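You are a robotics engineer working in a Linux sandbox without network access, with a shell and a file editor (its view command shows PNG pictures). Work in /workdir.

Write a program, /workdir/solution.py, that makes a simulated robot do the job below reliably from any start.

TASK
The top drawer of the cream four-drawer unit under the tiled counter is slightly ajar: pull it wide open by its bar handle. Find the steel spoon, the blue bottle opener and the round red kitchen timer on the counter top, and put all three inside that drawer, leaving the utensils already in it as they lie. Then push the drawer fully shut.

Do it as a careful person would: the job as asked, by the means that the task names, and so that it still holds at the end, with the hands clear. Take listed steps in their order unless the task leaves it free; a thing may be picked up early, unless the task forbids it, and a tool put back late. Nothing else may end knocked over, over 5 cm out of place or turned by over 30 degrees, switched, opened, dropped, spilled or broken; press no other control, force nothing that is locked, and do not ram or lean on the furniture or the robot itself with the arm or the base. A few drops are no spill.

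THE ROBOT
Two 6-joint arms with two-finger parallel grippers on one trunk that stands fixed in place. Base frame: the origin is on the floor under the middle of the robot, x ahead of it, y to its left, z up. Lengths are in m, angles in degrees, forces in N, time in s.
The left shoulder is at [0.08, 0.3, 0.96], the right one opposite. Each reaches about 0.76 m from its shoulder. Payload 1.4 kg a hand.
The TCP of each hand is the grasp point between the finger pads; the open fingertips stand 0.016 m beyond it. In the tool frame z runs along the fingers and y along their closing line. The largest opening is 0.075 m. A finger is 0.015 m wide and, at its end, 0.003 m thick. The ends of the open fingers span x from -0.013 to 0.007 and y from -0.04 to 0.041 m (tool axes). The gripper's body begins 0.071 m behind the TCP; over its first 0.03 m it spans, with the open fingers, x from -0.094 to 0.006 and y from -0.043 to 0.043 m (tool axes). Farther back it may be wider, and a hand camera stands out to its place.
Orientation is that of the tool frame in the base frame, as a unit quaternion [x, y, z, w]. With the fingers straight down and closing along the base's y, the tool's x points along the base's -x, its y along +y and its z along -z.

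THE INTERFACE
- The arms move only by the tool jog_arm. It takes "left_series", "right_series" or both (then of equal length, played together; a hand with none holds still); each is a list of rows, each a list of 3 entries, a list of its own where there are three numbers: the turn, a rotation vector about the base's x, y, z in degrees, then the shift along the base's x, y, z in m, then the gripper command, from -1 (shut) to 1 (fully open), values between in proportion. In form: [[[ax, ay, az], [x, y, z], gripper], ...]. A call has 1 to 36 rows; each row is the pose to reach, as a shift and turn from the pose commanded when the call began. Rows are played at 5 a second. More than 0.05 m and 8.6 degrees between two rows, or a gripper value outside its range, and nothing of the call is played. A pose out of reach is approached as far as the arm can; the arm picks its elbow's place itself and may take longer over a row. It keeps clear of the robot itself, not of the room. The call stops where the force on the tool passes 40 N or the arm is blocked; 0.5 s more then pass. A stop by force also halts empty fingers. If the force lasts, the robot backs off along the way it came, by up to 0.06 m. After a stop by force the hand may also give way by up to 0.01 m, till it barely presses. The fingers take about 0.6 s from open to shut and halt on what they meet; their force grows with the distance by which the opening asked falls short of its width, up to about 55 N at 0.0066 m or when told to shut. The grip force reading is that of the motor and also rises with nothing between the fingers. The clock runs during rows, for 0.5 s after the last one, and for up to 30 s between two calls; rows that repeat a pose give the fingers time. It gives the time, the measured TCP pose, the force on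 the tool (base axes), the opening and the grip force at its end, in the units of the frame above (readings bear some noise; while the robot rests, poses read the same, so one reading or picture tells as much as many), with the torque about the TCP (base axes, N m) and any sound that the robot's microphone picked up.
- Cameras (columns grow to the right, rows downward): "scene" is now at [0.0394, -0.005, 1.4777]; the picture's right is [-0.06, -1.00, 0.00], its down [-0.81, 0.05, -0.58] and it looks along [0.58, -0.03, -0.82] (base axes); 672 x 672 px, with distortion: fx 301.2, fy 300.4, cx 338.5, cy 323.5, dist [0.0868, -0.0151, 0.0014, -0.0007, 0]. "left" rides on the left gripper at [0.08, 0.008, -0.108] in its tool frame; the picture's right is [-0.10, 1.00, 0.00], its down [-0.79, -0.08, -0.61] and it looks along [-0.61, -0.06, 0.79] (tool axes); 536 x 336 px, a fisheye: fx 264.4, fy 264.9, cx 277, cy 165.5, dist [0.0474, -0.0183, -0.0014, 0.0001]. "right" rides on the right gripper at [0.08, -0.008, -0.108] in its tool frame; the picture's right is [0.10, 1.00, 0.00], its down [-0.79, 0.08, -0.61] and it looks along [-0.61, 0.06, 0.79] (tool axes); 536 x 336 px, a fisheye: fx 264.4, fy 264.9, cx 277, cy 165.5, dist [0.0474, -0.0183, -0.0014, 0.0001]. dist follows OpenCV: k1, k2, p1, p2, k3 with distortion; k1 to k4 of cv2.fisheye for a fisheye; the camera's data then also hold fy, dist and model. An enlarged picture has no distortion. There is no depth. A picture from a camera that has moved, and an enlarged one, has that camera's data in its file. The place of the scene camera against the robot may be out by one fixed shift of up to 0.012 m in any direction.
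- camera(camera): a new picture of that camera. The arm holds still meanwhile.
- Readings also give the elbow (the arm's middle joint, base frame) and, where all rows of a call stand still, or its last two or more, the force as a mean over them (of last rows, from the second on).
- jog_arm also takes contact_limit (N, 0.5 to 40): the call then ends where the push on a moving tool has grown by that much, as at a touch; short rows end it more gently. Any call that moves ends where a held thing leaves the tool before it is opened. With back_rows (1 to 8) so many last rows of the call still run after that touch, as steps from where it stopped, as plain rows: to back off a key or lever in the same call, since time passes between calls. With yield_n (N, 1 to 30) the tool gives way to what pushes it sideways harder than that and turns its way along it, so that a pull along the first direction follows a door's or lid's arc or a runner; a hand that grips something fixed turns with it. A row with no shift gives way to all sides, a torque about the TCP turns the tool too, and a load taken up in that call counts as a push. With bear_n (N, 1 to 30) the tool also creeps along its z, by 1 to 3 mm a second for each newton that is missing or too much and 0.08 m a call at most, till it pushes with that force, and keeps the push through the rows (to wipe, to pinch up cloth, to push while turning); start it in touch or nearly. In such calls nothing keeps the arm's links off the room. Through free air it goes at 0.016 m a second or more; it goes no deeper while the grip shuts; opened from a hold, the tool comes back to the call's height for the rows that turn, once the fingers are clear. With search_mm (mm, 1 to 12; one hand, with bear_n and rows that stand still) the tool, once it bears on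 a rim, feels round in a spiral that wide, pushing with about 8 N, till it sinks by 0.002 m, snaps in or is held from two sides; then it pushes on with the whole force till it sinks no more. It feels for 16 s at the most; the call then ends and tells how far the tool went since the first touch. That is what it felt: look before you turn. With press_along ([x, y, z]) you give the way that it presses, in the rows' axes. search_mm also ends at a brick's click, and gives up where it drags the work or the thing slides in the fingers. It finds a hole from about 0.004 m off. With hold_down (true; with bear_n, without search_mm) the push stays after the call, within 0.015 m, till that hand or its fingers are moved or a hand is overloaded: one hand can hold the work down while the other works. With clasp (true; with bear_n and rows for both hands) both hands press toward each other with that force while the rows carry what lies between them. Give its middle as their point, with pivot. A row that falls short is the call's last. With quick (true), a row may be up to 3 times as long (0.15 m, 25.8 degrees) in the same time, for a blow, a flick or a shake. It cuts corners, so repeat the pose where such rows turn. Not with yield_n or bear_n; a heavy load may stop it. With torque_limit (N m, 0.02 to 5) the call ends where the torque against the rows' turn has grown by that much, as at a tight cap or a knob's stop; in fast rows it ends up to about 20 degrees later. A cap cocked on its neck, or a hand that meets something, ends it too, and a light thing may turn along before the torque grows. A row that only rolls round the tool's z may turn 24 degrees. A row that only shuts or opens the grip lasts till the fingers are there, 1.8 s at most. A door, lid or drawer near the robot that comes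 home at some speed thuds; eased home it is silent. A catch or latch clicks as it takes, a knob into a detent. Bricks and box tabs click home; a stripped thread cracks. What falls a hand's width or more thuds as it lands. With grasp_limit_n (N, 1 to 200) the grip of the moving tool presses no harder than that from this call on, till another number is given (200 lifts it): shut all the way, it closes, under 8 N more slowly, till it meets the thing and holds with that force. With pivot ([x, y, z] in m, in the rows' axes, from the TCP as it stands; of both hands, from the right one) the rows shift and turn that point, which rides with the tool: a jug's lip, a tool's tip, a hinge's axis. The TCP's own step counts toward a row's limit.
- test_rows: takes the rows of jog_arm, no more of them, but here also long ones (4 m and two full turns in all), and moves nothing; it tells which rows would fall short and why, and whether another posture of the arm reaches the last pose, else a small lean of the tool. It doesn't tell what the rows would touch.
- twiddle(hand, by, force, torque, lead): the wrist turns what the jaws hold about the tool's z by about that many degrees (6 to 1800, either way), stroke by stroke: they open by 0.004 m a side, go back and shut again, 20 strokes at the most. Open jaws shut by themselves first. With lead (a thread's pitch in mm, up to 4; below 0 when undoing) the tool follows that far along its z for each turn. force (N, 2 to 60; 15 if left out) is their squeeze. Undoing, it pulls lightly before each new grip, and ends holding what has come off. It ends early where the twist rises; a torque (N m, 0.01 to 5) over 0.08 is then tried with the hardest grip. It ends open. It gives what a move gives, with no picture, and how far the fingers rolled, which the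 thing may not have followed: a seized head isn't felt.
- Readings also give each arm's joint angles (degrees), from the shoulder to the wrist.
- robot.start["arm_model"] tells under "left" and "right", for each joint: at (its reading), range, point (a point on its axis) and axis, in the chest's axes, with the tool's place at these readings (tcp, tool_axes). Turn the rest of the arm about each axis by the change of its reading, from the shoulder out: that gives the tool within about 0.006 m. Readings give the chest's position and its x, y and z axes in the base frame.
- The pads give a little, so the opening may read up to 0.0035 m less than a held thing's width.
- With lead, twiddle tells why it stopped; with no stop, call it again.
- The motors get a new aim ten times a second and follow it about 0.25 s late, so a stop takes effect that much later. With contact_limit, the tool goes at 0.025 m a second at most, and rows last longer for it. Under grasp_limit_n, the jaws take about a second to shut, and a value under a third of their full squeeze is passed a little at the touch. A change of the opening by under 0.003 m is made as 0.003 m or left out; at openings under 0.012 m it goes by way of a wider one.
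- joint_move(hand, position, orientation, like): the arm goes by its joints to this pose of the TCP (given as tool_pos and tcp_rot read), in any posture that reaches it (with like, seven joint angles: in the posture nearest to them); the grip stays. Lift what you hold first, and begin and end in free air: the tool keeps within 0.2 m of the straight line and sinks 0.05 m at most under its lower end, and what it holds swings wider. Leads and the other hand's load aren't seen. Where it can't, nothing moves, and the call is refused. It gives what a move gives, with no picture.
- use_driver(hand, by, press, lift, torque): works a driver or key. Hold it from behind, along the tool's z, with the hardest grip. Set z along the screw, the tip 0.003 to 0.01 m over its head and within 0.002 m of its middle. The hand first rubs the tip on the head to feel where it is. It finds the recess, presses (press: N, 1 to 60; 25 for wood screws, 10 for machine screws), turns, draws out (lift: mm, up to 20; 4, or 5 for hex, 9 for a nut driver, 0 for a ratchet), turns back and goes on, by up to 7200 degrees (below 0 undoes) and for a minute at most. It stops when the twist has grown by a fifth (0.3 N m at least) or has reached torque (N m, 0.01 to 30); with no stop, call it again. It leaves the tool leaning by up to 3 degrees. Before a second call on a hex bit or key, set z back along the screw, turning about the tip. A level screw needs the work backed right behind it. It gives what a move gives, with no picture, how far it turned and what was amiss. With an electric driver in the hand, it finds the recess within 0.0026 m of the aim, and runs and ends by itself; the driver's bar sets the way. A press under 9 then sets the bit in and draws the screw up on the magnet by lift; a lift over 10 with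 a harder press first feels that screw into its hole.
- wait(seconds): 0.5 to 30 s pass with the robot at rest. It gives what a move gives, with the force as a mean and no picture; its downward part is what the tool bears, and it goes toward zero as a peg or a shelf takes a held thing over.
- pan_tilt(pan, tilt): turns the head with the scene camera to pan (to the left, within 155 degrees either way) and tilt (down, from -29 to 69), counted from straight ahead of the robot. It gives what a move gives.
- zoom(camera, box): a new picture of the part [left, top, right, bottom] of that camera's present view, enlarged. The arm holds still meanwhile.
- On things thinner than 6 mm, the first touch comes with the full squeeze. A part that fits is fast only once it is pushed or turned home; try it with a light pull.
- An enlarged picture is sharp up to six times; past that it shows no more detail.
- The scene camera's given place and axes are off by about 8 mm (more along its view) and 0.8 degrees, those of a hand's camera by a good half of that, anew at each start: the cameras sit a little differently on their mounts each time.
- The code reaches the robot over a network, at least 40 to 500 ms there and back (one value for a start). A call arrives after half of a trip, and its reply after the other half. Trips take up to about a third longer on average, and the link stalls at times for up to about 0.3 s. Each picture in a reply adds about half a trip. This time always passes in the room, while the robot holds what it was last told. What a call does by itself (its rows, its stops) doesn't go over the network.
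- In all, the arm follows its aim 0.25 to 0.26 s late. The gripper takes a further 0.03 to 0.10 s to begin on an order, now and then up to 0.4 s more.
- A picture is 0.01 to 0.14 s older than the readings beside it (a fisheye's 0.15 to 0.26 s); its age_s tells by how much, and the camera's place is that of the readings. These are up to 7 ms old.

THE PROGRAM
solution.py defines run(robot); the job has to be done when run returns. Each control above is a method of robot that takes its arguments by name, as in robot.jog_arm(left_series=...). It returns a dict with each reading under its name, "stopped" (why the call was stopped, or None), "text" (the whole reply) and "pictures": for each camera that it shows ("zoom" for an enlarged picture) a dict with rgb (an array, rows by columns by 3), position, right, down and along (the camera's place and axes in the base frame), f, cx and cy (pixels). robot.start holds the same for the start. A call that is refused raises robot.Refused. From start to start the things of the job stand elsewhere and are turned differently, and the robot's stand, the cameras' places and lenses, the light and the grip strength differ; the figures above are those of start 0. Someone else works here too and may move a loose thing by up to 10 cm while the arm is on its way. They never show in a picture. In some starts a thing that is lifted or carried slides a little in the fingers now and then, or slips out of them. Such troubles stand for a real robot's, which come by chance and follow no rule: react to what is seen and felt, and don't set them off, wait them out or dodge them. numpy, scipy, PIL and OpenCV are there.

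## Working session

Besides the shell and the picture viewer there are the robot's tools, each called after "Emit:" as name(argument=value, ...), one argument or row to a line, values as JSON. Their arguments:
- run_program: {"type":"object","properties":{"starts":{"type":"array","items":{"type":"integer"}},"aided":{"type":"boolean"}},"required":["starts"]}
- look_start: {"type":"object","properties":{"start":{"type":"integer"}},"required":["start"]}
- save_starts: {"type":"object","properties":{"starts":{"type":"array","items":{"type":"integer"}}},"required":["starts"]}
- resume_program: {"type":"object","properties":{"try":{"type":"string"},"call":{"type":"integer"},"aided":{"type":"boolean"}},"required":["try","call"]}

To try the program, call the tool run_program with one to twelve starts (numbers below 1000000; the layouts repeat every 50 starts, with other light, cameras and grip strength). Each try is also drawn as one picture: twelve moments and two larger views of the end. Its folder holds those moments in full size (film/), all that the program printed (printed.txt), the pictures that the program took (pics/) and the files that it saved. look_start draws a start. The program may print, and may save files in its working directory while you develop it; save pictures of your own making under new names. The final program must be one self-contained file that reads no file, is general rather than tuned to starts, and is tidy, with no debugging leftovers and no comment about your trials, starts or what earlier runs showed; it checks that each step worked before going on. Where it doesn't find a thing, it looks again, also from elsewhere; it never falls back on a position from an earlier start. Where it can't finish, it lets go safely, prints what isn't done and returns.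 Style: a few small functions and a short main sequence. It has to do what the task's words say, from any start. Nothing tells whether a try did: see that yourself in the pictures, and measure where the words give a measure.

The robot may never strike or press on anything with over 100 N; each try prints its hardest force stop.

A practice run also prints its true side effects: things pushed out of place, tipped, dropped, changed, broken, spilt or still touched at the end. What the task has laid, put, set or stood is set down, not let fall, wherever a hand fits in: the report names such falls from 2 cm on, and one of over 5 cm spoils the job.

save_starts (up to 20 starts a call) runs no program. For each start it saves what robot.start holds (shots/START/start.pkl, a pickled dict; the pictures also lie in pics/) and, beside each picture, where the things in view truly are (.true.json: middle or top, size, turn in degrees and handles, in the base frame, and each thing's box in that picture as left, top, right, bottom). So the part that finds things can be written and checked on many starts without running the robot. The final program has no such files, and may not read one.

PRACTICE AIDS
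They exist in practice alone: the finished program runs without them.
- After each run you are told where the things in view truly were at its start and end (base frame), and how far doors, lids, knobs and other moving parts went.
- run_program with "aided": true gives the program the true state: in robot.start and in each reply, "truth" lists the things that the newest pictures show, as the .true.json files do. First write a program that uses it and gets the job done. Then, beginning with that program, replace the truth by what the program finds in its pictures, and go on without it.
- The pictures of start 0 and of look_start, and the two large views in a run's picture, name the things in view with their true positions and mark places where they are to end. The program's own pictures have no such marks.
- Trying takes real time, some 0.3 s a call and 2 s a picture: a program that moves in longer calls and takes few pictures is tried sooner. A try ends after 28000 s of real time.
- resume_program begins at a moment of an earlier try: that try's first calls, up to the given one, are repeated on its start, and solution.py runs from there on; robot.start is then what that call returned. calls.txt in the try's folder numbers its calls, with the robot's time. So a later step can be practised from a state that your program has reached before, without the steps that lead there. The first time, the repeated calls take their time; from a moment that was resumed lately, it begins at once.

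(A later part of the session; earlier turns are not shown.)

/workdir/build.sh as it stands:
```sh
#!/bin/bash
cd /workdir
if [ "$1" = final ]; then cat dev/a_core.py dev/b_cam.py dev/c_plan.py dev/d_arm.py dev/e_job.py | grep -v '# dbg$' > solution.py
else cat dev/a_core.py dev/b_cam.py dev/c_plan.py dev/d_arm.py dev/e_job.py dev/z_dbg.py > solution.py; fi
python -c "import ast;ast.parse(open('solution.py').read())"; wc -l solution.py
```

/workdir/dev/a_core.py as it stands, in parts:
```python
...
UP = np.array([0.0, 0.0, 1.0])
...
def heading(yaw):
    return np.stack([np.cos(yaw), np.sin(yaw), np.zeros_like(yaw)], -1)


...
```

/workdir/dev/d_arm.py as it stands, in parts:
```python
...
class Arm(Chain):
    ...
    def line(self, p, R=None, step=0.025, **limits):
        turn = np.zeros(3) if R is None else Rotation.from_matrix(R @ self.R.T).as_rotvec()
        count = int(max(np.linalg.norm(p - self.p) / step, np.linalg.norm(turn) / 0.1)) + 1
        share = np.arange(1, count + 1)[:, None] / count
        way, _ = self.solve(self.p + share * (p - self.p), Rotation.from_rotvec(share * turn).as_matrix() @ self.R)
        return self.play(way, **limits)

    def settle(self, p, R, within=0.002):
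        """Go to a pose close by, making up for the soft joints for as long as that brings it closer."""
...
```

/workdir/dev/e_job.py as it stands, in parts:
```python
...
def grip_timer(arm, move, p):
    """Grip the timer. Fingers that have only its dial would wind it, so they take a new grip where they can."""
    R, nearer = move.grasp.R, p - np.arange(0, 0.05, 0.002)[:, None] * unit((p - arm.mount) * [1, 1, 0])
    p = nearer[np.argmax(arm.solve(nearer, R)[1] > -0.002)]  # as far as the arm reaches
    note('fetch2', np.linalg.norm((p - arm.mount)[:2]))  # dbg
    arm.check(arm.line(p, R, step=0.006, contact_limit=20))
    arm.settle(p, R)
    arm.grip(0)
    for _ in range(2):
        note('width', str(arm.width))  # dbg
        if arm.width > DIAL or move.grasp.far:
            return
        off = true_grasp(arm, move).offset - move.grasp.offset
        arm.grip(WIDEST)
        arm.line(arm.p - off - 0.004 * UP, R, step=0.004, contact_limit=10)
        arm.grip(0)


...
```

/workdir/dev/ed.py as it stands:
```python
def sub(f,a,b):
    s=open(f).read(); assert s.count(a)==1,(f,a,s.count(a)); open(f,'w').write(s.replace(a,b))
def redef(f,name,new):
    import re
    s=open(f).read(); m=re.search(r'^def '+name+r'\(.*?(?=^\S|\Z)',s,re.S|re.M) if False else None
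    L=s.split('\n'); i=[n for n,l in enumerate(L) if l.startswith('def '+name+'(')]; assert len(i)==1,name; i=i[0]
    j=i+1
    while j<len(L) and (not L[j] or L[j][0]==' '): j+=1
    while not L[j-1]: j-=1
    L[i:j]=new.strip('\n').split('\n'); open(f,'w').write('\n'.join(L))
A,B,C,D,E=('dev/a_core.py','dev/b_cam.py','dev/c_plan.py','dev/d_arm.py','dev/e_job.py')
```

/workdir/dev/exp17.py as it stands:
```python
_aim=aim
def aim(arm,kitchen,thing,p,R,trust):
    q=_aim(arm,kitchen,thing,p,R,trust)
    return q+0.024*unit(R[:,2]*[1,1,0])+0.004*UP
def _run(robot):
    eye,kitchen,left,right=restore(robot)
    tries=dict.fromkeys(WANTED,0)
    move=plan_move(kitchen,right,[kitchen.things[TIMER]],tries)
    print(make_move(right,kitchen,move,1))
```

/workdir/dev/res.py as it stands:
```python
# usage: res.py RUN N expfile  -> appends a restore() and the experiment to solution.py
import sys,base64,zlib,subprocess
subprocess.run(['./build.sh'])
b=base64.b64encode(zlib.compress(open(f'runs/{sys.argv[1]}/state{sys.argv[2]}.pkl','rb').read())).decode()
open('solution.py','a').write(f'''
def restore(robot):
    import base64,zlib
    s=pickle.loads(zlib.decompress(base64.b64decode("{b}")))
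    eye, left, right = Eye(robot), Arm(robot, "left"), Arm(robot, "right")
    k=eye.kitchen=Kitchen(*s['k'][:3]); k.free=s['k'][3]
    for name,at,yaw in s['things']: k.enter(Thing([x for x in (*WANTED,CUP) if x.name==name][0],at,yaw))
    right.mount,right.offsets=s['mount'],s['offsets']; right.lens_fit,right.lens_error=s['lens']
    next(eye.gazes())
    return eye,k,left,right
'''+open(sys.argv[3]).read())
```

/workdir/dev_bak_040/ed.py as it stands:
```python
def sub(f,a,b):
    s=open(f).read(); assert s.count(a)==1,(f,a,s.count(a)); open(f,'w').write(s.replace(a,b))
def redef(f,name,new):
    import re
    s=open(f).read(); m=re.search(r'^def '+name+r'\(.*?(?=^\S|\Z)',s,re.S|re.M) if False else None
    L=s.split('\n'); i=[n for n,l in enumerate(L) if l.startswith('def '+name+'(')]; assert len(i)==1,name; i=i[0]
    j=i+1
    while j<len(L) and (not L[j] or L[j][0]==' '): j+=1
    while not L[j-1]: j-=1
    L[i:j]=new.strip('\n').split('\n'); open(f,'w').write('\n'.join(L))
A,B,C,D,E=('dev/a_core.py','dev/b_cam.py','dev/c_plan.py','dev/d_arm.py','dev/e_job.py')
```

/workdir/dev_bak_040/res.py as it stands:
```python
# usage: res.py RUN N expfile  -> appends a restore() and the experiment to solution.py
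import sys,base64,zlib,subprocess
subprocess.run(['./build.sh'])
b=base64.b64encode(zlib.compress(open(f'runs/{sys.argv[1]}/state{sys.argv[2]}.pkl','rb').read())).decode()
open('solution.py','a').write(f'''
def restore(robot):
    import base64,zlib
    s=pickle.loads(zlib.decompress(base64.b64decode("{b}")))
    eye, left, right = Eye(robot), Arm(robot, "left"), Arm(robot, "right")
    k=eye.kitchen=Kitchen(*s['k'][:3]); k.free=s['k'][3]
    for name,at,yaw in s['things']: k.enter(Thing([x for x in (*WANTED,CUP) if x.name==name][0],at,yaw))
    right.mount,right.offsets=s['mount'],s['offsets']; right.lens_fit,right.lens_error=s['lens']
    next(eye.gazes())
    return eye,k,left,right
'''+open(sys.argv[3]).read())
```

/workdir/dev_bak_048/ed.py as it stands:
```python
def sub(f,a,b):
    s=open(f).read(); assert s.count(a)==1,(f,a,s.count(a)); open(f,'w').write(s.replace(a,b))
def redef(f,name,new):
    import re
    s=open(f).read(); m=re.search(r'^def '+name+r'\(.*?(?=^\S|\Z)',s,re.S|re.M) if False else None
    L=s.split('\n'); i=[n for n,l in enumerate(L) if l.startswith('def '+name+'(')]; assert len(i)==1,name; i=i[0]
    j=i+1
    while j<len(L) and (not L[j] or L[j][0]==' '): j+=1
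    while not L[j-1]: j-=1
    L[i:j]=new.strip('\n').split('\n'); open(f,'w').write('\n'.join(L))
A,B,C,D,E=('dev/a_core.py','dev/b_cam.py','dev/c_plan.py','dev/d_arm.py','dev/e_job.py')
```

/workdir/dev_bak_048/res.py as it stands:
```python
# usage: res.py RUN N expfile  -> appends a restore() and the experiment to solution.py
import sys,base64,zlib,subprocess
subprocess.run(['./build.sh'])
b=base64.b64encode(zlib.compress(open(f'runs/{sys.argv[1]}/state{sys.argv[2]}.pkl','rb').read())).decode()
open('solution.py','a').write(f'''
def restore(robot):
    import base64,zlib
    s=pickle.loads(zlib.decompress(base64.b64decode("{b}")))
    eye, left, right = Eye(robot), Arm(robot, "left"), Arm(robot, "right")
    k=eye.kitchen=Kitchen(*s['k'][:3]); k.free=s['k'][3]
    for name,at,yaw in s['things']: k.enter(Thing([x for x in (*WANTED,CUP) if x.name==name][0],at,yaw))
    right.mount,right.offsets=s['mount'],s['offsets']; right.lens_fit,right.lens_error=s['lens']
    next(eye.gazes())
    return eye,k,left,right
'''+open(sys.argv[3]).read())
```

```bash
cd /workdir; python - <<'EOF'
exec(open('dev/ed.py').read())
sub(E,'''        arm.line(arm.p - off - 0.004 * UP, R, step=0.004, contact_limit=10)
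''','''        arm.settle(arm.p - off - 0.004 * (UP + heading(move.grasp.yaw)), R)
''')
EOF
python dev/res.py 048_start180 116 dev/exp17.py
```

```text
1405 solution.py
```

Emit:
resume_program(
  try="048_start180",
  call=116,
)

```text
start 180: the program ran to its end; ended at 290 s after 39 calls; force stops 0; side effects: none; picture: runs/050_start180/film.png
truly, at the start (base frame, m): top drawer middle [0.896, -0.061, 0.772], slid to 0.05 (shut 0.0, open 0.475); bottle opener middle [0.677, -0.245, 0.912], turned -74.0 degrees; steel spoon middle [0.534, -0.336, 0.908], turned -147.0 degrees; kitchen timer middle [0.612, -0.12, 0.917], turned -9.0 degrees; dial middle [0.612, -0.12, 0.948], turned to 0.0 degrees (shut 0.0, open 355.0); left cupboard door middle [0.416, -0.332, 0.506], turned to 0.0 degrees (shut 0.0, open 108.0); hand towel middle [0.556, 0.624, 1.116], its own corners [[0.441, 0.713, 0.989], [0.645, 0.517, 0.992], [0.662, 0.539, 0.995], [0.465, 0.731, 0.999]], 7% lying open; blender lid middle [0.534, -0.605, 0.922], turned -135.0 degrees
truly, at the end (base frame, m): top drawer middle [0.61, 0.224, 0.772], slid to 0.4541 (shut 0.0, open 0.475); bottle opener middle [0.401, 0.211, 0.765], turned 47.0 degrees; top drawer inside top [0.657, 0.178, 0.754], turned -135.0 degrees; steel spoon middle [0.453, 0.181, 0.762], turned -136.0 degrees; kitchen timer middle [0.538, 0.007, 0.771], turned -9.0 degrees; measuring cup middle [0.522, 0.086, 0.78], turned -45.0 degrees; blender lid middle [0.534, -0.605, 0.922], turned -135.0 degrees
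truly, parts that move: top drawer slides from 0 (shut) to 475 (open) mm: 50 at the start, 50 to 454.1 on the way, 454.1 at the end; dial turns from 0 (shut) to 355 (open) degrees: 0 at the start, 0 to 0 on the way, 0 at the end; left cupboard door turns from 0 (shut) to 108 (open) degrees: 0 at the start, 0 to 0 on the way, 0 at the end; second drawer slides from 0 (shut) to 475 (open) mm: 0 at the start, 0 to 0 on the way, 0 at the end
True
```

```bash
cd /workdir; grep -v seen $(ls -d runs/05*_start180 | tail -1)/notes.txt | cut -c1-150; python dev/res.py 048_start183 119 dev/exp17.py
```

```text
2 packing timer t36 l0 c28 ([524,13,754] y45)
7 hand right 0.259 [-9,1,7]
7 hover timer 0.553 [0,-1,3]
11 hand right 0.273 [-9,0,7]
11 hover timer 0.486 [1,-1,-1]
11 fetch2 0.592
14 width 0.0585
16 hover timer 0.469 [10,-2,-4]
22 width 0.0605
22 grip timer 0.060 [20,1,-1] -0.011
24 lift timer [-19,-17,23] [0.0, 0.0, -0.0]
24 route right timer 0.023
28 hover timer 0.439 [-5,-1,-4]
28 route right timer 0.024
32 touch -0.017 [-3,-2,0]
33 touch -0.016 [0,-1,2]
34 touch -0.001 [-3,-1,3]
34 put timer 0.060 [7,4,-7] ([524,13,754] y45)
35 touch -0.001 [-2,-1,5]
38 route right None 0.013
1405 solution.py
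```

Emit:
resume_program(
  try="048_start183",
  call=119,
)

```text
start 183: the program ran to its end; ended at 316 s after 40 calls; force stops 0; side effects: none; picture: runs/051_start183/film.png
truly, at the start (base frame, m): top drawer middle [0.79, -0.167, 0.772], slid to 0.05 (shut 0.0, open 0.475); bottle opener middle [0.484, -0.284, 0.912], turned -83.0 degrees; steel spoon middle [0.535, -0.454, 0.908], turned -150.0 degrees; kitchen timer middle [0.67, -0.31, 0.917], turned 122.0 degrees; hand towel middle [0.45, 0.518, 1.116], its own corners [[0.335, 0.607, 0.989], [0.539, 0.411, 0.992], [0.556, 0.433, 0.995], [0.359, 0.625, 0.999]], 7% lying open; dial middle [0.67, -0.31, 0.948], turned to 0.0 degrees (shut 0.0, open 355.0); measuring cup middle [0.702, -0.306, 0.78], turned -45.0 degrees; left cupboard door middle [0.31, -0.438, 0.506], turned to 0.0 degrees (shut 0.0, open 108.0); piece of avocado middle [0.662, -0.499, 0.917], turned 165.0 degrees; piece of avocado middle [0.691, -0.461, 0.915], turned -115.0 degrees
truly, at the end (base frame, m): top drawer middle [0.517, 0.105, 0.772], slid to 0.4352 (shut 0.0, open 0.475); bottle opener middle [0.3, 0.028, 0.765], turned 124.0 degrees; top drawer inside top [0.564, 0.058, 0.754], turned -135.0 degrees; steel spoon middle [0.354, 0.146, 0.762], turned -135.0 degrees; kitchen timer middle [0.421, 0.123, 0.771], turned 135.0 degrees; hand towel middle [0.45, 0.518, 1.116], its own corners [[0.335, 0.607, 0.989], [0.539, 0.411, 0.992], [0.556, 0.433, 0.995], [0.359, 0.625, 0.999]], 7% lying open; dial middle [0.421, 0.123, 0.802], turned to 0.9 degrees (shut 0.0, open 355.0); blender lid middle [0.428, -0.711, 0.922], turned -135.0 degrees; measuring cup middle [0.43, -0.034, 0.78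], turned -45.0 degrees
truly, parts that move: top drawer slides from 0 (shut) to 475 (open) mm: 50 at the start, 25.9 to 435.3 on the way, 435.2 at the end; dial turns from 0 (shut) to 355 (open) degrees: 0 at the start, 0 to 0.9 on the way, 0.9 at the end; left cupboard door turns from 0 (shut) to 108 (open) degrees: 0 at the start, 0 to 0 on the way, 0 at the end; second drawer slides from 0 (shut) to 475 (open) mm: 0 at the start, 0 to 0 on the way, 0 at the end; third drawer slides from 0 (shut) to 475 (open) mm: 0 at the start, 0 to 0 on the way, 0 at the end
True
```

```bash
cd /workdir; grep -v seen $(ls -d runs/05*_start183 | tail -1)/notes.txt | cut -c1-150
```

```text
2 packing timer t44 l0 c16 ([419,124,754] y13)
8 hand right 0.239 [0,0,2]
8 hover timer 0.495 [8,7,-4]
12 hand right 0.256 [0,0,3]
12 hover timer 0.400 [-1,2,0]
12 fetch2 0.640
15 width 0.0565
17 hover timer 0.355 [12,2,-10]
22 width 0.0601
22 grip timer 0.060 [20,3,-4] -0.011
24 lift timer [-31,4,15] [0.1, 1.3, -0.0]
24 route right timer 0.017
29 hover timer 0.352 [-8,2,-6]
29 route right timer 0.025
33 touch -0.018 [1,3,1]
34 touch -0.007 [0,-1,1]
35 touch -0.001 [-2,-3,4]
35 put timer 0.060 [7,8,0] ([419,124,754] y13)
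36 touch 0.000 [-1,-1,3]
39 route right None 0.019
```

```bash
cd /workdir; ./build.sh final; grep -cE "note\(|seen\(|dbg|pickle" solution.py; awk 'length>120{print FNR": "length}' solution.py; tail -22 solution.py; md5sum solution.py
```

```text
1340 solution.py
0


def run(robot):
    eye, left, right = Eye(robot), Arm(robot, "left"), Arm(robot, "right")
    todo = ["open the drawer", *(f"set the {kind.name} down in the drawer" for kind in WANTED), "shut the drawer"]
    try:
        left.fold()
        right.fold()
        kitchen = eye.find_kitchen()
        slide = open_drawer(eye, left)
        todo.remove("open the drawer")
        eye.map_drawer()
        eye.look_on_counter(WANTED)
        calibrate(right, kitchen)
        stow_things(eye, right, todo)
        shut_drawer(eye, left, right, slide)
        todo.remove("shut the drawer")
    except (Trouble, robot.Refused) as trouble:
        print(f"Giving up, as {trouble}.")
        withdraw((left, right), eye.kitchen)
    if todo:
        print(f"Not done: {'; '.join(todo)}.")
f917f9051aedafa34ac1e2e9732430db  solution.py
```

Emit:
run_program(
  starts=[200,204,215,232,252,220],
)

```text
start 200: the program ran to its end; ended at 299 s after 182 calls; force stops 0; side effects: none; picture: runs/052_start200/film.png
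truly, at the start (base frame, m): top drawer middle [0.86, -0.097, 0.772], slid to 0.05 (shut 0.0, open 0.475); bottle opener middle [0.69, -0.284, 0.912], turned -129.0 degrees; steel spoon middle [0.462, -0.368, 0.908], turned 135.0 degrees; kitchen timer middle [0.543, -0.201, 0.917], turned -128.0 degrees; dial middle [0.543, -0.201, 0.948], turned to 0.0 degrees (shut 0.0, open 355.0); hand towel middle [0.52, 0.588, 1.116], its own corners [[0.406, 0.678, 0.989], [0.609, 0.481, 0.992], [0.626, 0.504, 0.995], [0.43, 0.696, 0.999]], 7% lying open; left cupboard door middle [0.38, -0.367, 0.506], turned to 0.0 degrees (shut 0.0, open 108.0); blender lid middle [0.499, -0.64, 0.922], turned -135.0 degrees
truly, at the end (base frame, m): top drawer middle [0.896, -0.132, 0.772], slid to 0.0 (shut 0.0, open 0.475); hand towel middle [0.52, 0.588, 1.116], its own corners [[0.406, 0.678, 0.989], [0.609, 0.481, 0.992], [0.626, 0.504, 0.995], [0.43, 0.696, 0.999]], 7% lying open; blender lid middle [0.499, -0.64, 0.922], turned -135.0 degrees
truly, parts that move: top drawer slides from 0 (shut) to 475 (open) mm: 50 at the start, -0 to 475 on the way, 0 at the end; dial turns from 0 (shut) to 355 (open) degrees: 0 at the start, 0 to 0 on the way, 0 at the end; left cupboard door turns from 0 (shut) to 108 (open) degrees: 0 at the start, 0 to 0 on the way, 0 at the end; second drawer slides from 0 (shut) to 475 (open) mm: 0 at the start, 0 to 0 on the way, 0 at the end; kitchen scale tare button slides from 0 (shut) to 2 (open) mm: -0 at the start, -0 to -0 on the way, -0 at the end; third drawer slides from 0 (shut) to 475 (open) mm: 0 at the start, 0 to 0 on the way, 0 at the end
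Looking again, as the spoon is no longer where it was seen.

start 204: the program ran to its end; ended at 272 s after 166 calls; force stops 0; side effects: none; picture: runs/052_start204/film.png
truly, at the start (base frame, m): top drawer middle [0.86, -0.097, 0.772], slid to 0.05 (shut 0.0, open 0.475); bottle opener middle [0.668, -0.275, 0.912], turned 132.0 degrees; steel spoon middle [0.464, -0.426, 0.908], turned 91.0 degrees; kitchen timer middle [0.615, -0.13, 0.917], turned 79.0 degrees; dial middle [0.615, -0.13, 0.948], turned to 0.0 degrees (shut 0.0, open 355.0); hand towel middle [0.52, 0.588, 1.116], its own corners [[0.406, 0.678, 0.989], [0.609, 0.481, 0.992], [0.626, 0.504, 0.995], [0.43, 0.696, 0.999]], 7% lying open; left cupboard door middle [0.38, -0.367, 0.506], turned to 0.0 degrees (shut 0.0, open 108.0); blender lid middle [0.499, -0.64, 0.922], turned -135.0 degrees
truly, at the end (base frame, m): top drawer middle [0.896, -0.132, 0.772], slid to 0.0 (shut 0.0, open 0.475); hand towel middle [0.52, 0.588, 1.116], its own corners [[0.406, 0.678, 0.989], [0.609, 0.481, 0.992], [0.626, 0.504, 0.995], [0.43, 0.696, 0.999]], 7% lying open; blender lid middle [0.499, -0.64, 0.922], turned -135.0 degrees
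truly, parts that move: top drawer slides from 0 (shut) to 475 (open) mm: 50 at the start, -0 to 429.7 on the way, 0 at the end; dial turns from 0 (shut) to 355 (open) degrees: 0 at the start, 0 to 0 on the way, 0 at the end; left cupboard door turns from 0 (shut) to 108 (open) degrees: 0 at the start, 0 to 0 on the way, 0 at the end; second drawer slides from 0 (shut) to 475 (open) mm: 0 at the start, 0 to 0 on the way, 0 at the end; kitchen scale tare button slides from 0 (shut) to 2 (open) mm: -0 at the start, -0 to -0 on the way, -0 at the end; third drawer slides from 0 (shut) to 475 (open) mm: 0 at the start, 0 to 0 on the way, 0 at the end

start 215: the program ran to its end; ended at 377 s after 220 calls; force stops 0; side effects: none; picture: runs/052_start215/film.png
truly, at the start (base frame, m): top drawer middle [0.896, -0.061, 0.772], slid to 0.05 (shut 0.0, open 0.475); bottle opener middle [0.584, -0.168, 0.912], turned -69.0 degrees; steel spoon middle [0.634, -0.375, 0.908], turned -132.0 degrees; kitchen timer middle [0.739, -0.166, 0.917], turned 68.0 degrees; left cupboard door middle [0.416, -0.332, 0.506], turned to 0.0 degrees (shut 0.0, open 108.0); hand towel middle [0.556, 0.624, 1.116], its own corners [[0.441, 0.713, 0.989], [0.645, 0.517, 0.992], [0.662, 0.539, 0.995], [0.465, 0.731, 0.999]], 7% lying open; blender lid middle [0.534, -0.605, 0.922], turned -135.0 degrees
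truly, at the end (base frame, m): top drawer middle [0.931, -0.097, 0.772], slid to 0.0 (shut 0.0, open 0.475); blender lid middle [0.534, -0.605, 0.922], turned -135.0 degrees
truly, parts that move: top drawer slides from 0 (shut) to 475 (open) mm: 50 at the start, -0 to 451.8 on the way, 0 at the end; left cupboard door turns from 0 (shut) to 108 (open) degrees: 0 at the start, 0 to 0 on the way, 0 at the end; dial turns from 0 (shut) to 355 (open) degrees: 0 at the start, 0 to 2.1 on the way, 0.3 at the end; second drawer slides from 0 (shut) to 475 (open) mm: 0 at the start, 0 to 0 on the way, 0 at the end; kitchen scale tare button slides from 0 (shut) to 2 (open) mm: -0 at the start, -0 to -0 on the way, -0 at the end; third drawer slides from 0 (shut) to 475 (open) mm: 0 at the start, 0 to 0 on the way, 0 at the end

start 232: the program ran to its end; ended at 419 s after 213 calls; force stops 0; side effects: none; picture: runs/052_start232/film.png
truly, at the start (base frame, m): top drawer middle [0.827, 0.19, 0.772], slid to 0.05 (shut 0.0, open 0.475); bottle opener middle [0.697, -0.117, 0.912], turned 28.0 degrees; top drawer inside top [0.893, 0.19, 0.754], turned -90.0 degrees; steel spoon middle [0.746, -0.339, 0.908], turned -179.0 degrees; kitchen timer middle [0.678, 0.002, 0.917], turned 38.0 degrees; dish cloth middle [0.765, 0.306, 0.906], its own corners [[0.646, 0.343, 0.903], [0.648, 0.339, 0.91], [0.865, 0.371, 0.909], [0.864, 0.376, 0.903]], 53% lying open; hand towel middle [0.102, 0.434, 1.116], its own corners [[-0.042, 0.416, 0.989], [0.241, 0.421, 0.992], [0.237, 0.449, 0.995], [-0.038, 0.446, 0.999]], 7% lying open; dial middle [0.678, 0.002, 0.948], turned to 0.0 degrees (shut 0.0, open 355.0)
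truly, at the end (base frame, m): top drawer middle [0.877, 0.19, 0.772], slid to 0.0 (shut 0.0, open 0.475); bottle opener middle [0.838, 0.121, 0.765], turned 57.0 degrees; hand towel middle [0.102, 0.434, 1.116], its own corners [[-0.042, 0.416, 0.989], [0.241, 0.421, 0.992], [0.237, 0.449, 0.995], [-0.038, 0.446, 0.999]], 7% lying open
truly, parts that move: top drawer slides from 0 (shut) to 475 (open) mm: 50 at the start, 0 to 369.1 on the way, 0 at the end; dial turns from 0 (shut) to 355 (open) degrees: 0 at the start, 0 to 0.5 on the way, 0.4 at the end; second drawer slides from 0 (shut) to 475 (open) mm: 0 at the start, 0 to 0 on the way, 0 at the end; kitchen scale tare button slides from 0 (shut) to 2 (open) mm: -0 at the start, -0 to -0 on the way, -0 at the end; left cupboard door turns from 0 (shut) to 108 (open) degrees: 0 at the start, 0 to 0 on the way, 0 at the end

start 252: the program ran to its end; ended at 415 s after 209 calls; force stops 0; side effects: none; picture: runs/052_start252/film.png
truly, at the start (base frame, m): top drawer middle [0.827, 0.19, 0.772], slid to 0.05 (shut 0.0, open 0.475); bottle opener middle [0.741, -0.109, 0.912], turned -19.0 degrees; top drawer inside top [0.893, 0.19, 0.754], turned -90.0 degrees; steel spoon middle [0.712, -0.27, 0.908], turned -176.0 degrees; kitchen timer middle [0.684, 0.006, 0.917], turned -35.0 degrees; dish cloth middle [0.765, 0.306, 0.906], its own corners [[0.646, 0.343, 0.903], [0.648, 0.339, 0.91], [0.865, 0.371, 0.909], [0.864, 0.376, 0.903]], 53% lying open; hand towel middle [0.102, 0.434, 1.116], its own corners [[-0.042, 0.416, 0.989], [0.241, 0.421, 0.992], [0.237, 0.449, 0.995], [-0.038, 0.446, 0.999]], 7% lying open; dial middle [0.684, 0.006, 0.948], turned to 0.0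 degrees (shut 0.0, open 355.0)
truly, at the end (base frame, m): top drawer middle [0.877, 0.19, 0.772], slid to 0.0 (shut 0.0, open 0.475); kitchen timer middle [0.784, 0.127, 0.771], turned -16.0 degrees; hand towel middle [0.102, 0.434, 1.116], its own corners [[-0.042, 0.416, 0.989], [0.241, 0.421, 0.992], [0.237, 0.449, 0.995], [-0.038, 0.446, 0.999]], 7% lying open
truly, parts that move: top drawer slides from 0 (shut) to 475 (open) mm: 50 at the start, 0 to 392.2 on the way, 0 at the end; dial turns from 0 (shut) to 355 (open) degrees: 0 at the start, 0 to 0 on the way, 0 at the end; second drawer slides from 0 (shut) to 475 (open) mm: 0 at the start, 0 to 0 on the way, 0 at the end; kitchen scale tare button slides from 0 (shut) to 2 (open) mm: -0 at the start, -0 to -0 on the way, -0 at the end; third drawer slides from 0 (shut) to 475 (open) mm: 0 at the start, 0 to 0 on the way, 0 at the end; left cupboard door turns from 0 (shut) to 108 (open) degrees: 0 at the start, 0 to 0 on the way, 0 at the end

start 220: the program ran to its end; ended at 281 s after 175 calls; force stops 0; side effects: none; picture: runs/052_start220/film.png
truly, at the start (base frame, m): top drawer middle [0.719, -0.238, 0.772], slid to 0.05 (shut 0.0, open 0.475); steel spoon middle [0.298, -0.501, 0.908], turned -105.0 degrees; kitchen timer middle [0.582, -0.401, 0.917], turned -30.0 degrees; hand towel middle [0.379, 0.447, 1.116], its own corners [[0.264, 0.536, 0.989], [0.469, 0.34, 0.992], [0.485, 0.362, 0.995], [0.288, 0.555, 0.999]], 7% lying open; dial middle [0.582, -0.401, 0.948], turned to 0.0 degrees (shut 0.0, open 355.0); piece of avocado middle [0.62, -0.532, 0.915], turned -115.0 degrees; piece of avocado middle [0.592, -0.569, 0.917], turned 165.0 degrees
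truly, at the end (base frame, m): top drawer middle [0.754, -0.274, 0.772], slid to 0.0 (shut 0.0, open 0.475); hand towel middle [0.379, 0.447, 1.116], its own corners [[0.264, 0.536, 0.988], [0.462, 0.331, 0.994], [0.485, 0.363, 0.995], [0.288, 0.554, 0.999]], 7% lying open; blender lid middle [0.357, -0.781, 0.922], turned -135.0 degrees
truly, parts that move: top drawer slides from 0 (shut) to 475 (open) mm: 50 at the start, -0 to 332.3 on the way, 0 at the end; dial turns from 0 (shut) to 355 (open) degrees: 0 at the start, 0 to 0.3 on the way, 0.3 at the end; second drawer slides from 0 (shut) to 475 (open) mm: 0 at the start, 0 to 0 on the way, 0 at the end; kitchen scale tare button slides from 0 (shut) to 2 (open) mm: -0 at the start, -0 to -0 on the way, -0 at the end; third drawer slides from 0 (shut) to 475 (open) mm: 0 at the start, 0 to 0 on the way, 0 at the end; left cupboard door turns from 0 (shut) to 108 (open) degrees: 0 at the start, 0 to 0 on the way, 0 at the end
```

Emit:
run_program(
  starts=[38,39,40,41,42,43,44,45,46,47,48,49],
)

```text
start 38: the program ran to its end; ended at 310 s after 176 calls; force stops 0; side effects: none; picture: runs/053_start38/film.png
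truly, at the start (base frame, m): top drawer middle [0.79, -0.167, 0.772], slid to 0.05 (shut 0.0, open 0.475); bottle opener middle [0.619, -0.351, 0.912], turned -120.0 degrees; steel spoon middle [0.422, -0.483, 0.908], turned -141.0 degrees; kitchen timer middle [0.502, -0.281, 0.917], turned 134.0 degrees; hand towel middle [0.45, 0.518, 1.116], its own corners [[0.335, 0.607, 0.989], [0.539, 0.411, 0.992], [0.556, 0.433, 0.995], [0.359, 0.625, 0.999]], 7% lying open; left cupboard door middle [0.31, -0.438, 0.506], turned to 0.0 degrees (shut 0.0, open 108.0); piece of avocado middle [0.662, -0.499, 0.917], turned 165.0 degrees; piece of avocado middle [0.691, -0.461, 0.915], turned -115.0 degrees
truly, at the end (base frame, m): top drawer middle [0.825, -0.203, 0.772], slid to 0.0 (shut 0.0, open 0.475); hand towel middle [0.45, 0.518, 1.116], its own corners [[0.335, 0.607, 0.989], [0.539, 0.411, 0.992], [0.556, 0.433, 0.995], [0.359, 0.625, 0.999]], 7% lying open; blender lid middle [0.428, -0.711, 0.922], turned -135.0 degrees
truly, parts that move: top drawer slides from 0 (shut) to 475 (open) mm: 50 at the start, 0 to 435 on the way, 0 at the end; left cupboard door turns from 0 (shut) to 108 (open) degrees: 0 at the start, 0 to 0 on the way, 0 at the end; dial turns from 0 (shut) to 355 (open) degrees: 0 at the start, 0 to 0 on the way, 0 at the end; second drawer slides from 0 (shut) to 475 (open) mm: 0 at the start, 0 to 0 on the way, 0 at the end; kitchen scale tare button slides from 0 (shut) to 2 (open) mm: -0 at the start, -0 to -0 on the way, -0 at the end; third drawer slides from 0 (shut) to 475 (open) mm: 0 at the start, 0 to 0 on the way, 0 at the end

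start 39: the program ran to its end; ended at 347 s after 207 calls; force stops 0; side effects: none; picture: runs/053_start39/film.png
truly, at the start (base frame, m): top drawer middle [0.896, -0.061, 0.772], slid to 0.05 (shut 0.0, open 0.475); bottle opener middle [0.621, -0.242, 0.912], turned -48.0 degrees; steel spoon middle [0.496, -0.385, 0.908], turned 74.0 degrees; kitchen timer middle [0.699, -0.214, 0.917], turned -148.0 degrees; left cupboard door middle [0.416, -0.332, 0.506], turned to 0.0 degrees (shut 0.0, open 108.0); dial middle [0.699, -0.214, 0.948], turned to 0.0 degrees (shut 0.0, open 355.0); hand towel middle [0.556, 0.624, 1.116], its own corners [[0.441, 0.713, 0.989], [0.645, 0.517, 0.992], [0.662, 0.539, 0.995], [0.465, 0.731, 0.999]], 7% lying open; blender lid middle [0.534, -0.605, 0.922], turned -135.0 degrees
truly, at the end (base frame, m): top drawer middle [0.931, -0.097, 0.772], slid to -0.0 (shut 0.0, open 0.475); blender lid middle [0.534, -0.605, 0.922], turned -135.0 degrees
truly, parts that move: top drawer slides from 0 (shut) to 475 (open) mm: 50 at the start, -0 to 460.1 on the way, -0 at the end; left cupboard door turns from 0 (shut) to 108 (open) degrees: 0 at the start, 0 to 0 on the way, 0 at the end; dial turns from 0 (shut) to 355 (open) degrees: 0 at the start, 0 to 0.2 on the way, 0.2 at the end; second drawer slides from 0 (shut) to 475 (open) mm: 0 at the start, 0 to 0 on the way, 0 at the end; kitchen scale tare button slides from 0 (shut) to 2 (open) mm: -0 at the start, -0 to -0 on the way, -0 at the end; third drawer slides from 0 (shut) to 475 (open) mm: 0 at the start, 0 to 0 on the way, 0 at the end

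start 40: the program ran to its end; ended at 509 s after 238 calls; force stops 0; side effects: none; picture: runs/053_start40/film.png
truly, at the start (base frame, m): top drawer middle [0.827, 0.19, 0.772], slid to 0.05 (shut 0.0, open 0.475); bottle opener middle [0.695, -0.12, 0.912], turned -166.0 degrees; steel spoon middle [0.684, -0.279, 0.908], turned 111.0 degrees; kitchen timer middle [0.756, -0.025, 0.917], turned -121.0 degrees; dish cloth middle [0.765, 0.306, 0.906], its own corners [[0.646, 0.343, 0.903], [0.648, 0.339, 0.91], [0.865, 0.371, 0.909], [0.864, 0.376, 0.903]], 53% lying open; hand towel middle [0.102, 0.434, 1.116], its own corners [[-0.042, 0.416, 0.989], [0.241, 0.421, 0.992], [0.237, 0.449, 0.995], [-0.038, 0.446, 0.999]], 7% lying open
truly, at the end (base frame, m): top drawer middle [0.877, 0.19, 0.772], slid to 0.0 (shut 0.0, open 0.475); steel spoon middle [0.779, 0.047, 0.762], turned 104.0 degrees; kitchen timer middle [0.81, 0.132, 0.771], turned -9.0 degrees; hand towel middle [0.102, 0.434, 1.116], its own corners [[-0.042, 0.416, 0.989], [0.241, 0.421, 0.992], [0.237, 0.449, 0.995], [-0.038, 0.446, 0.999]], 7% lying open
truly, parts that move: top drawer slides from 0 (shut) to 475 (open) mm: 50 at the start, 0 to 391.4 on the way, 0 at the end; dial turns from 0 (shut) to 355 (open) degrees: 0 at the start, 0 to 0.2 on the way, 0.2 at the end; second drawer slides from 0 (shut) to 475 (open) mm: 0 at the start, 0 to 0 on the way, 0 at the end; kitchen scale tare button slides from 0 (shut) to 2 (open) mm: -0 at the start, -0 to -0 on the way, -0 at the end; third drawer slides from 0 (shut) to 475 (open) mm: 0 at the start, 0 to 0 on the way, 0 at the end; left cupboard door turns from 0 (shut) to 108 (open) degrees: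 0 at the start, 0 to 0 on the way, 0 at the end
Looking again, as the bottle opener is not in the fingers.

start 41: the program ran to its end; ended at 327 s after 182 calls; force stops 0; side effects: none; picture: runs/053_start41/film.png
truly, at the start (base frame, m): top drawer middle [0.86, -0.167, 0.772], slid to 0.05 (shut 0.0, open 0.475); bottle opener middle [0.593, -0.372, 0.912], turned -46.0 degrees; steel spoon middle [0.434, -0.461, 0.908], turned -140.0 degrees; kitchen timer middle [0.672, -0.313, 0.917], turned 174.0 degrees; hand towel middle [0.52, 0.518, 1.116], its own corners [[0.406, 0.607, 0.989], [0.609, 0.411, 0.992], [0.626, 0.433, 0.995], [0.43, 0.625, 0.999]], 7% lying open; dial middle [0.672, -0.313, 0.948], turned to 0.0 degrees (shut 0.0, open 355.0); left cupboard door middle [0.38, -0.438, 0.506], turned to 0.0 degrees (shut 0.0, open 108.0)
truly, at the end (base frame, m): top drawer middle [0.896, -0.203, 0.772], slid to 0.0 (shut 0.0, open 0.475); hand towel middle [0.52, 0.518, 1.116], its own corners [[0.406, 0.607, 0.989], [0.609, 0.411, 0.992], [0.626, 0.433, 0.995], [0.43, 0.625, 0.999]], 7% lying open
truly, parts that move: top drawer slides from 0 (shut) to 475 (open) mm: 50 at the start, 0 to 451.7 on the way, 0 at the end; dial turns from 0 (shut) to 355 (open) degrees: 0 at the start, 0 to 0 on the way, 0 at the end; left cupboard door turns from 0 (shut) to 108 (open) degrees: 0 at the start, 0 to 0 on the way, 0 at the end; second drawer slides from 0 (shut) to 475 (open) mm: 0 at the start, 0 to 0 on the way, 0 at the end; kitchen scale tare button slides from 0 (shut) to 2 (open) mm: -0 at the start, -0 to -0 on the way, -0 at the end; third drawer slides from 0 (shut) to 475 (open) mm: 0 at the start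, 0 to 0 on the way, 0 at the end
Looking again, as the timer is no longer where it was seen.

start 42: the program ran to its end; ended at 314 s after 177 calls; force stops 0; side effects: none; picture: runs/053_start42/film.png
truly, at the start (base frame, m): top drawer middle [0.896, -0.132, 0.772], slid to 0.05 (shut 0.0, open 0.475); bottle opener middle [0.729, -0.285, 0.912], turned -37.0 degrees; steel spoon middle [0.542, -0.467, 0.908], turned 31.0 degrees; kitchen timer middle [0.604, -0.19, 0.917], turned 79.0 degrees; dial middle [0.604, -0.19, 0.948], turned to 0.0 degrees (shut 0.0, open 355.0); hand towel middle [0.556, 0.553, 1.116], its own corners [[0.441, 0.642, 0.989], [0.645, 0.446, 0.992], [0.662, 0.468, 0.995], [0.465, 0.661, 0.999]], 7% lying open; left cupboard door middle [0.416, -0.403, 0.506], turned to 0.0 degrees (shut 0.0, open 108.0); blender lid middle [0.534, -0.675, 0.922], turned -135.0 degrees
truly, at the end (base frame, m): top drawer middle [0.931, -0.167, 0.772], slid to 0.0 (shut 0.0, open 0.475); hand towel middle [0.556, 0.553, 1.116], its own corners [[0.441, 0.642, 0.989], [0.645, 0.446, 0.992], [0.662, 0.468, 0.995], [0.465, 0.661, 0.999]], 7% lying open
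truly, parts that move: top drawer slides from 0 (shut) to 475 (open) mm: 50 at the start, 0 to 457.1 on the way, 0 at the end; dial turns from 0 (shut) to 355 (open) degrees: 0 at the start, 0 to 0 on the way, 0 at the end; left cupboard door turns from 0 (shut) to 108 (open) degrees: 0 at the start, 0 to 0 on the way, 0 at the end; second drawer slides from 0 (shut) to 475 (open) mm: 0 at the start, 0 to 0 on the way, 0 at the end; kitchen scale tare button slides from 0 (shut) to 2 (open) mm: -0 at the start, -0 to -0 on the way, -0 at the end; third drawer slides from 0 (shut) to 475 (open) mm: 0 at the start, 0 to 0 on the way, 0 at the end

start 43: the program ran to its end; ended at 353 s after 202 calls; force stops 0; side effects: none; picture: runs/053_start43/film.png
truly, at the start (base frame, m): top drawer middle [0.86, -0.167, 0.772], slid to 0.05 (shut 0.0, open 0.475); bottle opener middle [0.557, -0.348, 0.912], turned 110.0 degrees; steel spoon middle [0.451, -0.427, 0.908], turned -84.0 degrees; kitchen timer middle [0.621, -0.239, 0.917], turned 104.0 degrees; dial middle [0.621, -0.239, 0.948], turned to 0.0 degrees (shut 0.0, open 355.0); hand towel middle [0.52, 0.518, 1.116], its own corners [[0.406, 0.607, 0.989], [0.609, 0.411, 0.992], [0.626, 0.433, 0.995], [0.43, 0.625, 0.999]], 7% lying open; left cupboard door middle [0.38, -0.438, 0.506], turned to 0.0 degrees (shut 0.0, open 108.0)
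truly, at the end (base frame, m): top drawer middle [0.896, -0.203, 0.772], slid to 0.0 (shut 0.0, open 0.475); hand towel middle [0.52, 0.518, 1.116], its own corners [[0.406, 0.607, 0.989], [0.609, 0.411, 0.992], [0.626, 0.433, 0.995], [0.43, 0.625, 0.999]], 7% lying open
truly, parts that move: top drawer slides from 0 (shut) to 475 (open) mm: 50 at the start, 0 to 460.4 on the way, 0 at the end; dial turns from 0 (shut) to 355 (open) degrees: 0 at the start, 0 to 0 on the way, 0 at the end; left cupboard door turns from 0 (shut) to 108 (open) degrees: 0 at the start, 0 to 0 on the way, 0 at the end; second drawer slides from 0 (shut) to 475 (open) mm: 0 at the start, 0 to 0 on the way, 0 at the end; kitchen scale tare button slides from 0 (shut) to 2 (open) mm: -0 at the start, -0 to -0 on the way, -0 at the end; third drawer slides from 0 (shut) to 475 (open) mm: 0 at the start, 0 to 0 on the way, 0 at the end
Looking again, as the spoon is not in the fingers.

start 44: the program ran to its end; ended at 306 s after 165 calls; force stops 0; side effects: none; picture: runs/053_start44/film.png
truly, at the start (base frame, m): top drawer middle [0.86, -0.097, 0.772], slid to 0.05 (shut 0.0, open 0.475); bottle opener middle [0.707, -0.233, 0.912], turned 112.0 degrees; steel spoon middle [0.574, -0.3, 0.908], turned -24.0 degrees; kitchen timer middle [0.603, -0.132, 0.917], turned 104.0 degrees; dial middle [0.603, -0.132, 0.948], turned to 0.0 degrees (shut 0.0, open 355.0); hand towel middle [0.52, 0.588, 1.116], its own corners [[0.406, 0.678, 0.989], [0.609, 0.481, 0.992], [0.626, 0.504, 0.995], [0.43, 0.696, 0.999]], 7% lying open; left cupboard door middle [0.38, -0.367, 0.506], turned to 0.0 degrees (shut 0.0, open 108.0); blender lid middle [0.499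, -0.64, 0.922], turned -135.0 degrees
truly, at the end (base frame, m): top drawer middle [0.896, -0.132, 0.772], slid to -0.0 (shut 0.0, open 0.475); hand towel middle [0.52, 0.588, 1.116], its own corners [[0.406, 0.678, 0.989], [0.609, 0.481, 0.992], [0.626, 0.504, 0.995], [0.43, 0.696, 0.999]], 7% lying open; blender lid middle [0.499, -0.64, 0.922], turned -135.0 degrees
truly, parts that move: top drawer slides from 0 (shut) to 475 (open) mm: 50 at the start, 0 to 467.5 on the way, -0 at the end; dial turns from 0 (shut) to 355 (open) degrees: 0 at the start, 0 to 1.6 on the way, 1 at the end; left cupboard door turns from 0 (shut) to 108 (open) degrees: 0 at the start, 0 to 0 on the way, 0 at the end; second drawer slides from 0 (shut) to 475 (open) mm: 0 at the start, 0 to 0 on the way, 0 at the end; kitchen scale tare button slides from 0 (shut) to 2 (open) mm: -0 at the start, -0 to -0 on the way, -0 at the end; third drawer slides from 0 (shut) to 475 (open) mm: 0 at the start, 0 to 0 on the way, 0 at the end

start 45: the program ran to its end; ended at 309 s after 166 calls; force stops 0; side effects: none; picture: runs/053_start45/film.png
truly, at the start (base frame, m): top drawer middle [0.79, -0.309, 0.772], slid to 0.05 (shut 0.0, open 0.475); bottle opener middle [0.555, -0.339, 0.912], turned 100.0 degrees; steel spoon middle [0.4, -0.488, 0.908], turned 57.0 degrees; kitchen timer middle [0.66, -0.466, 0.917], turned -30.0 degrees; hand towel middle [0.45, 0.376, 1.116], its own corners [[0.335, 0.465, 0.989], [0.539, 0.269, 0.992], [0.556, 0.292, 0.995], [0.359, 0.484, 0.999]], 7% lying open; dial middle [0.66, -0.466, 0.948], turned to 0.0 degrees (shut 0.0, open 355.0); piece of avocado middle [0.691, -0.602, 0.915], turned -115.0 degrees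; piece of avocado middle [0.662, -0.64, 0.917], turned 165.0 degrees; slice of banana middle [0.804, -0.474, 0.915], turned 18.0 degrees; dish cloth middle [0.828, -0.183, 0.906], its own corners [[0.771, -0.073, 0.903], [0.768, -0.077, 0.91], [0.945, -0.208, 0.909], [0.947, -0.204, 0.903]], 53% lying open
truly, at the end (base frame, m): top drawer middle [0.825, -0.344, 0.772], slid to 0.0 (shut 0.0, open 0.475); hand towel middle [0.45, 0.376, 1.116], its own corners [[0.335, 0.465, 0.989], [0.539, 0.269, 0.992], [0.556, 0.292, 0.995], [0.359, 0.484, 0.999]], 7% lying open
truly, parts that move: top drawer slides from 0 (shut) to 475 (open) mm: 50 at the start, -0 to 435.3 on the way, 0 at the end; dial turns from 0 (shut) to 355 (open) degrees: 0 at the start, 0 to 0.6 on the way, 0.6 at the end; second drawer slides from 0 (shut) to 475 (open) mm: 0 at the start, 0 to 0 on the way, 0 at the end; kitchen scale tare button slides from 0 (shut) to 2 (open) mm: -0 at the start, -0 to -0 on the way, -0 at the end; third drawer slides from 0 (shut) to 475 (open) mm: 0 at the start, 0 to 0 on the way, 0 at the end

start 46: the program ran to its end; ended at 329 s after 178 calls; force stops 1, the hardest at 40 N; side effects: none; picture: runs/053_start46/film.png
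truly, at the start (base frame, m): top drawer middle [0.86, -0.167, 0.772], slid to 0.05 (shut 0.0, open 0.475); bottle opener middle [0.531, -0.312, 0.912], turned 166.0 degrees; steel spoon middle [0.416, -0.42, 0.908], turned -166.0 degrees; kitchen timer middle [0.637, -0.206, 0.917], turned -35.0 degrees; hand towel middle [0.52, 0.518, 1.116], its own corners [[0.406, 0.607, 0.989], [0.609, 0.411, 0.992], [0.626, 0.433, 0.995], [0.43, 0.625, 0.999]], 7% lying open; dial middle [0.637, -0.206, 0.948], turned to 0.0 degrees (shut 0.0, open 355.0); left cupboard door middle [0.38, -0.438, 0.506], turned to 0.0 degrees (shut 0.0, open 108.0)
truly, at the end (base frame, m): top drawer middle [0.896, -0.203, 0.772], slid to 0.0 (shut 0.0, open 0.475); hand towel middle [0.52, 0.518, 1.116], its own corners [[0.406, 0.607, 0.989], [0.609, 0.411, 0.992], [0.626, 0.433, 0.995], [0.43, 0.625, 0.999]], 7% lying open
truly, parts that move: top drawer slides from 0 (shut) to 475 (open) mm: 50 at the start, 0 to 455.6 on the way, 0 at the end; dial turns from 0 (shut) to 355 (open) degrees: 0 at the start, 0 to 0 on the way, 0 at the end; left cupboard door turns from 0 (shut) to 108 (open) degrees: 0 at the start, 0 to 0 on the way, 0 at the end; second drawer slides from 0 (shut) to 475 (open) mm: 0 at the start, 0 to 0 on the way, 0 at the end; kitchen scale tare button slides from 0 (shut) to 2 (open) mm: -0 at the start, -0 to -0 on the way, -0 at the end; third drawer slides from 0 (shut) to 475 (open) mm: 0 at the start, 0 to 0 on the way, 0 at the end

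start 47: the program ran to its end; ended at 285 s after 172 calls; force stops 0; side effects: none; picture: runs/053_start47/film.png
truly, at the start (base frame, m): top drawer middle [0.86, -0.167, 0.772], slid to 0.05 (shut 0.0, open 0.475); bottle opener middle [0.701, -0.317, 0.912], turned 178.0 degrees; steel spoon middle [0.421, -0.433, 0.908], turned -109.0 degrees; kitchen timer middle [0.622, -0.209, 0.917], turned -109.0 degrees; dial middle [0.622, -0.209, 0.948], turned to 0.0 degrees (shut 0.0, open 355.0); hand towel middle [0.52, 0.518, 1.116], its own corners [[0.406, 0.607, 0.989], [0.609, 0.411, 0.992], [0.626, 0.433, 0.995], [0.43, 0.625, 0.999]], 7% lying open; left cupboard door middle [0.38, -0.438, 0.506], turned to 0.0 degrees (shut 0.0, open 108.0)
truly, at the end (base frame, m): top drawer middle [0.896, -0.203, 0.772], slid to 0.0 (shut 0.0, open 0.475); hand towel middle [0.52, 0.518, 1.116], its own corners [[0.406, 0.607, 0.989], [0.609, 0.411, 0.992], [0.626, 0.433, 0.995], [0.43, 0.625, 0.999]], 7% lying open
truly, parts that move: top drawer slides from 0 (shut) to 475 (open) mm: 50 at the start, 0 to 457.2 on the way, 0 at the end; dial turns from 0 (shut) to 355 (open) degrees: 0 at the start, 0 to 0 on the way, 0 at the end; left cupboard door turns from 0 (shut) to 108 (open) degrees: 0 at the start, 0 to 0 on the way, 0 at the end; second drawer slides from 0 (shut) to 475 (open) mm: 0 at the start, 0 to 0 on the way, 0 at the end; kitchen scale tare button slides from 0 (shut) to 2 (open) mm: -0 at the start, -0 to -0 on the way, -0 at the end; third drawer slides from 0 (shut) to 475 (open) mm: 0 at the start, 0 to 0 on the way, 0 at the end

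start 48: the program ran to its end; ended at 279 s after 170 calls; force stops 0; side effects: none; picture: runs/053_start48/film.png
truly, at the start (base frame, m): top drawer middle [0.825, -0.132, 0.772], slid to 0.05 (shut 0.0, open 0.475); bottle opener middle [0.566, -0.337, 0.912], turned 142.0 degrees; steel spoon middle [0.449, -0.433, 0.908], turned 145.0 degrees; kitchen timer middle [0.573, -0.19, 0.917], turned -73.0 degrees; dial middle [0.573, -0.19, 0.948], turned to 0.0 degrees (shut 0.0, open 355.0); hand towel middle [0.485, 0.553, 1.116], its own corners [[0.37, 0.642, 0.989], [0.574, 0.446, 0.992], [0.591, 0.468, 0.995], [0.394, 0.661, 0.999]], 7% lying open; left cupboard door middle [0.345, -0.403, 0.506], turned to 0.0 degrees (shut 0.0, open 108.0); measuring cup middle [0.738, -0.271, 0.78], turned -45.0 degrees
truly, at the end (base frame, m): top drawer middle [0.86, -0.167, 0.772], slid to 0.0 (shut 0.0, open 0.475); hand towel middle [0.485, 0.553, 1.116], its own corners [[0.37, 0.642, 0.989], [0.574, 0.446, 0.992], [0.591, 0.468, 0.995], [0.394, 0.661, 0.999]], 7% lying open; blender lid middle [0.463, -0.675, 0.922], turned -135.0 degrees
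truly, parts that move: top drawer slides from 0 (shut) to 475 (open) mm: 50 at the start, 0 to 457.7 on the way, 0 at the end; dial turns from 0 (shut) to 355 (open) degrees: 0 at the start, 0 to 0 on the way, 0 at the end; left cupboard door turns from 0 (shut) to 108 (open) degrees: 0 at the start, 0 to 0 on the way, 0 at the end; second drawer slides from 0 (shut) to 475 (open) mm: 0 at the start, 0 to 0 on the way, 0 at the end; kitchen scale tare button slides from 0 (shut) to 2 (open) mm: -0 at the start, -0 to -0 on the way, -0 at the end; third drawer slides from 0 (shut) to 475 (open) mm: 0 at the start, 0 to 0 on the way, 0 at the end

start 49: the program ran to its end; ended at 330 s after 183 calls; force stops 1, the hardest at 47 N; side effects: none; picture: runs/053_start49/film.png
truly, at the start (base frame, m): top drawer middle [0.86, -0.167, 0.772], slid to 0.05 (shut 0.0, open 0.475); bottle opener middle [0.689, -0.349, 0.912], turned 55.0 degrees; steel spoon middle [0.493, -0.469, 0.908], turned 13.0 degrees; kitchen timer middle [0.548, -0.291, 0.917], turned 52.0 degrees; dial middle [0.548, -0.291, 0.948], turned to 0.0 degrees (shut 0.0, open 355.0); hand towel middle [0.52, 0.518, 1.116], its own corners [[0.406, 0.607, 0.989], [0.609, 0.411, 0.992], [0.626, 0.433, 0.995], [0.43, 0.625, 0.999]], 7% lying open; left cupboard door middle [0.38, -0.438, 0.506], turned to 0.0 degrees (shut 0.0, open 108.0)
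truly, at the end (base frame, m): top drawer middle [0.896, -0.203, 0.772], slid to 0.0 (shut 0.0, open 0.475); hand towel middle [0.52, 0.518, 1.116], its own corners [[0.406, 0.607, 0.989], [0.609, 0.411, 0.992], [0.626, 0.433, 0.995], [0.43, 0.625, 0.999]], 7% lying open
truly, parts that move: top drawer slides from 0 (shut) to 475 (open) mm: 50 at the start, -0 to 459.3 on the way, 0 at the end; dial turns from 0 (shut) to 355 (open) degrees: 0 at the start, 0 to 1.8 on the way, 1 at the end; left cupboard door turns from 0 (shut) to 108 (open) degrees: 0 at the start, 0 to 0 on the way, 0 at the end; second drawer slides from 0 (shut) to 475 (open) mm: 0 at the start, 0 to 0 on the way, 0 at the end; kitchen scale tare button slides from 0 (shut) to 2 (open) mm: -0 at the start, -0 to -0 on the way, -0 at the end; third drawer slides from 0 (shut) to 475 (open) mm: 0 at the start, 0 to 0 on the way, 0 at the end
Looking again, as the timer is no longer where it was seen.
```

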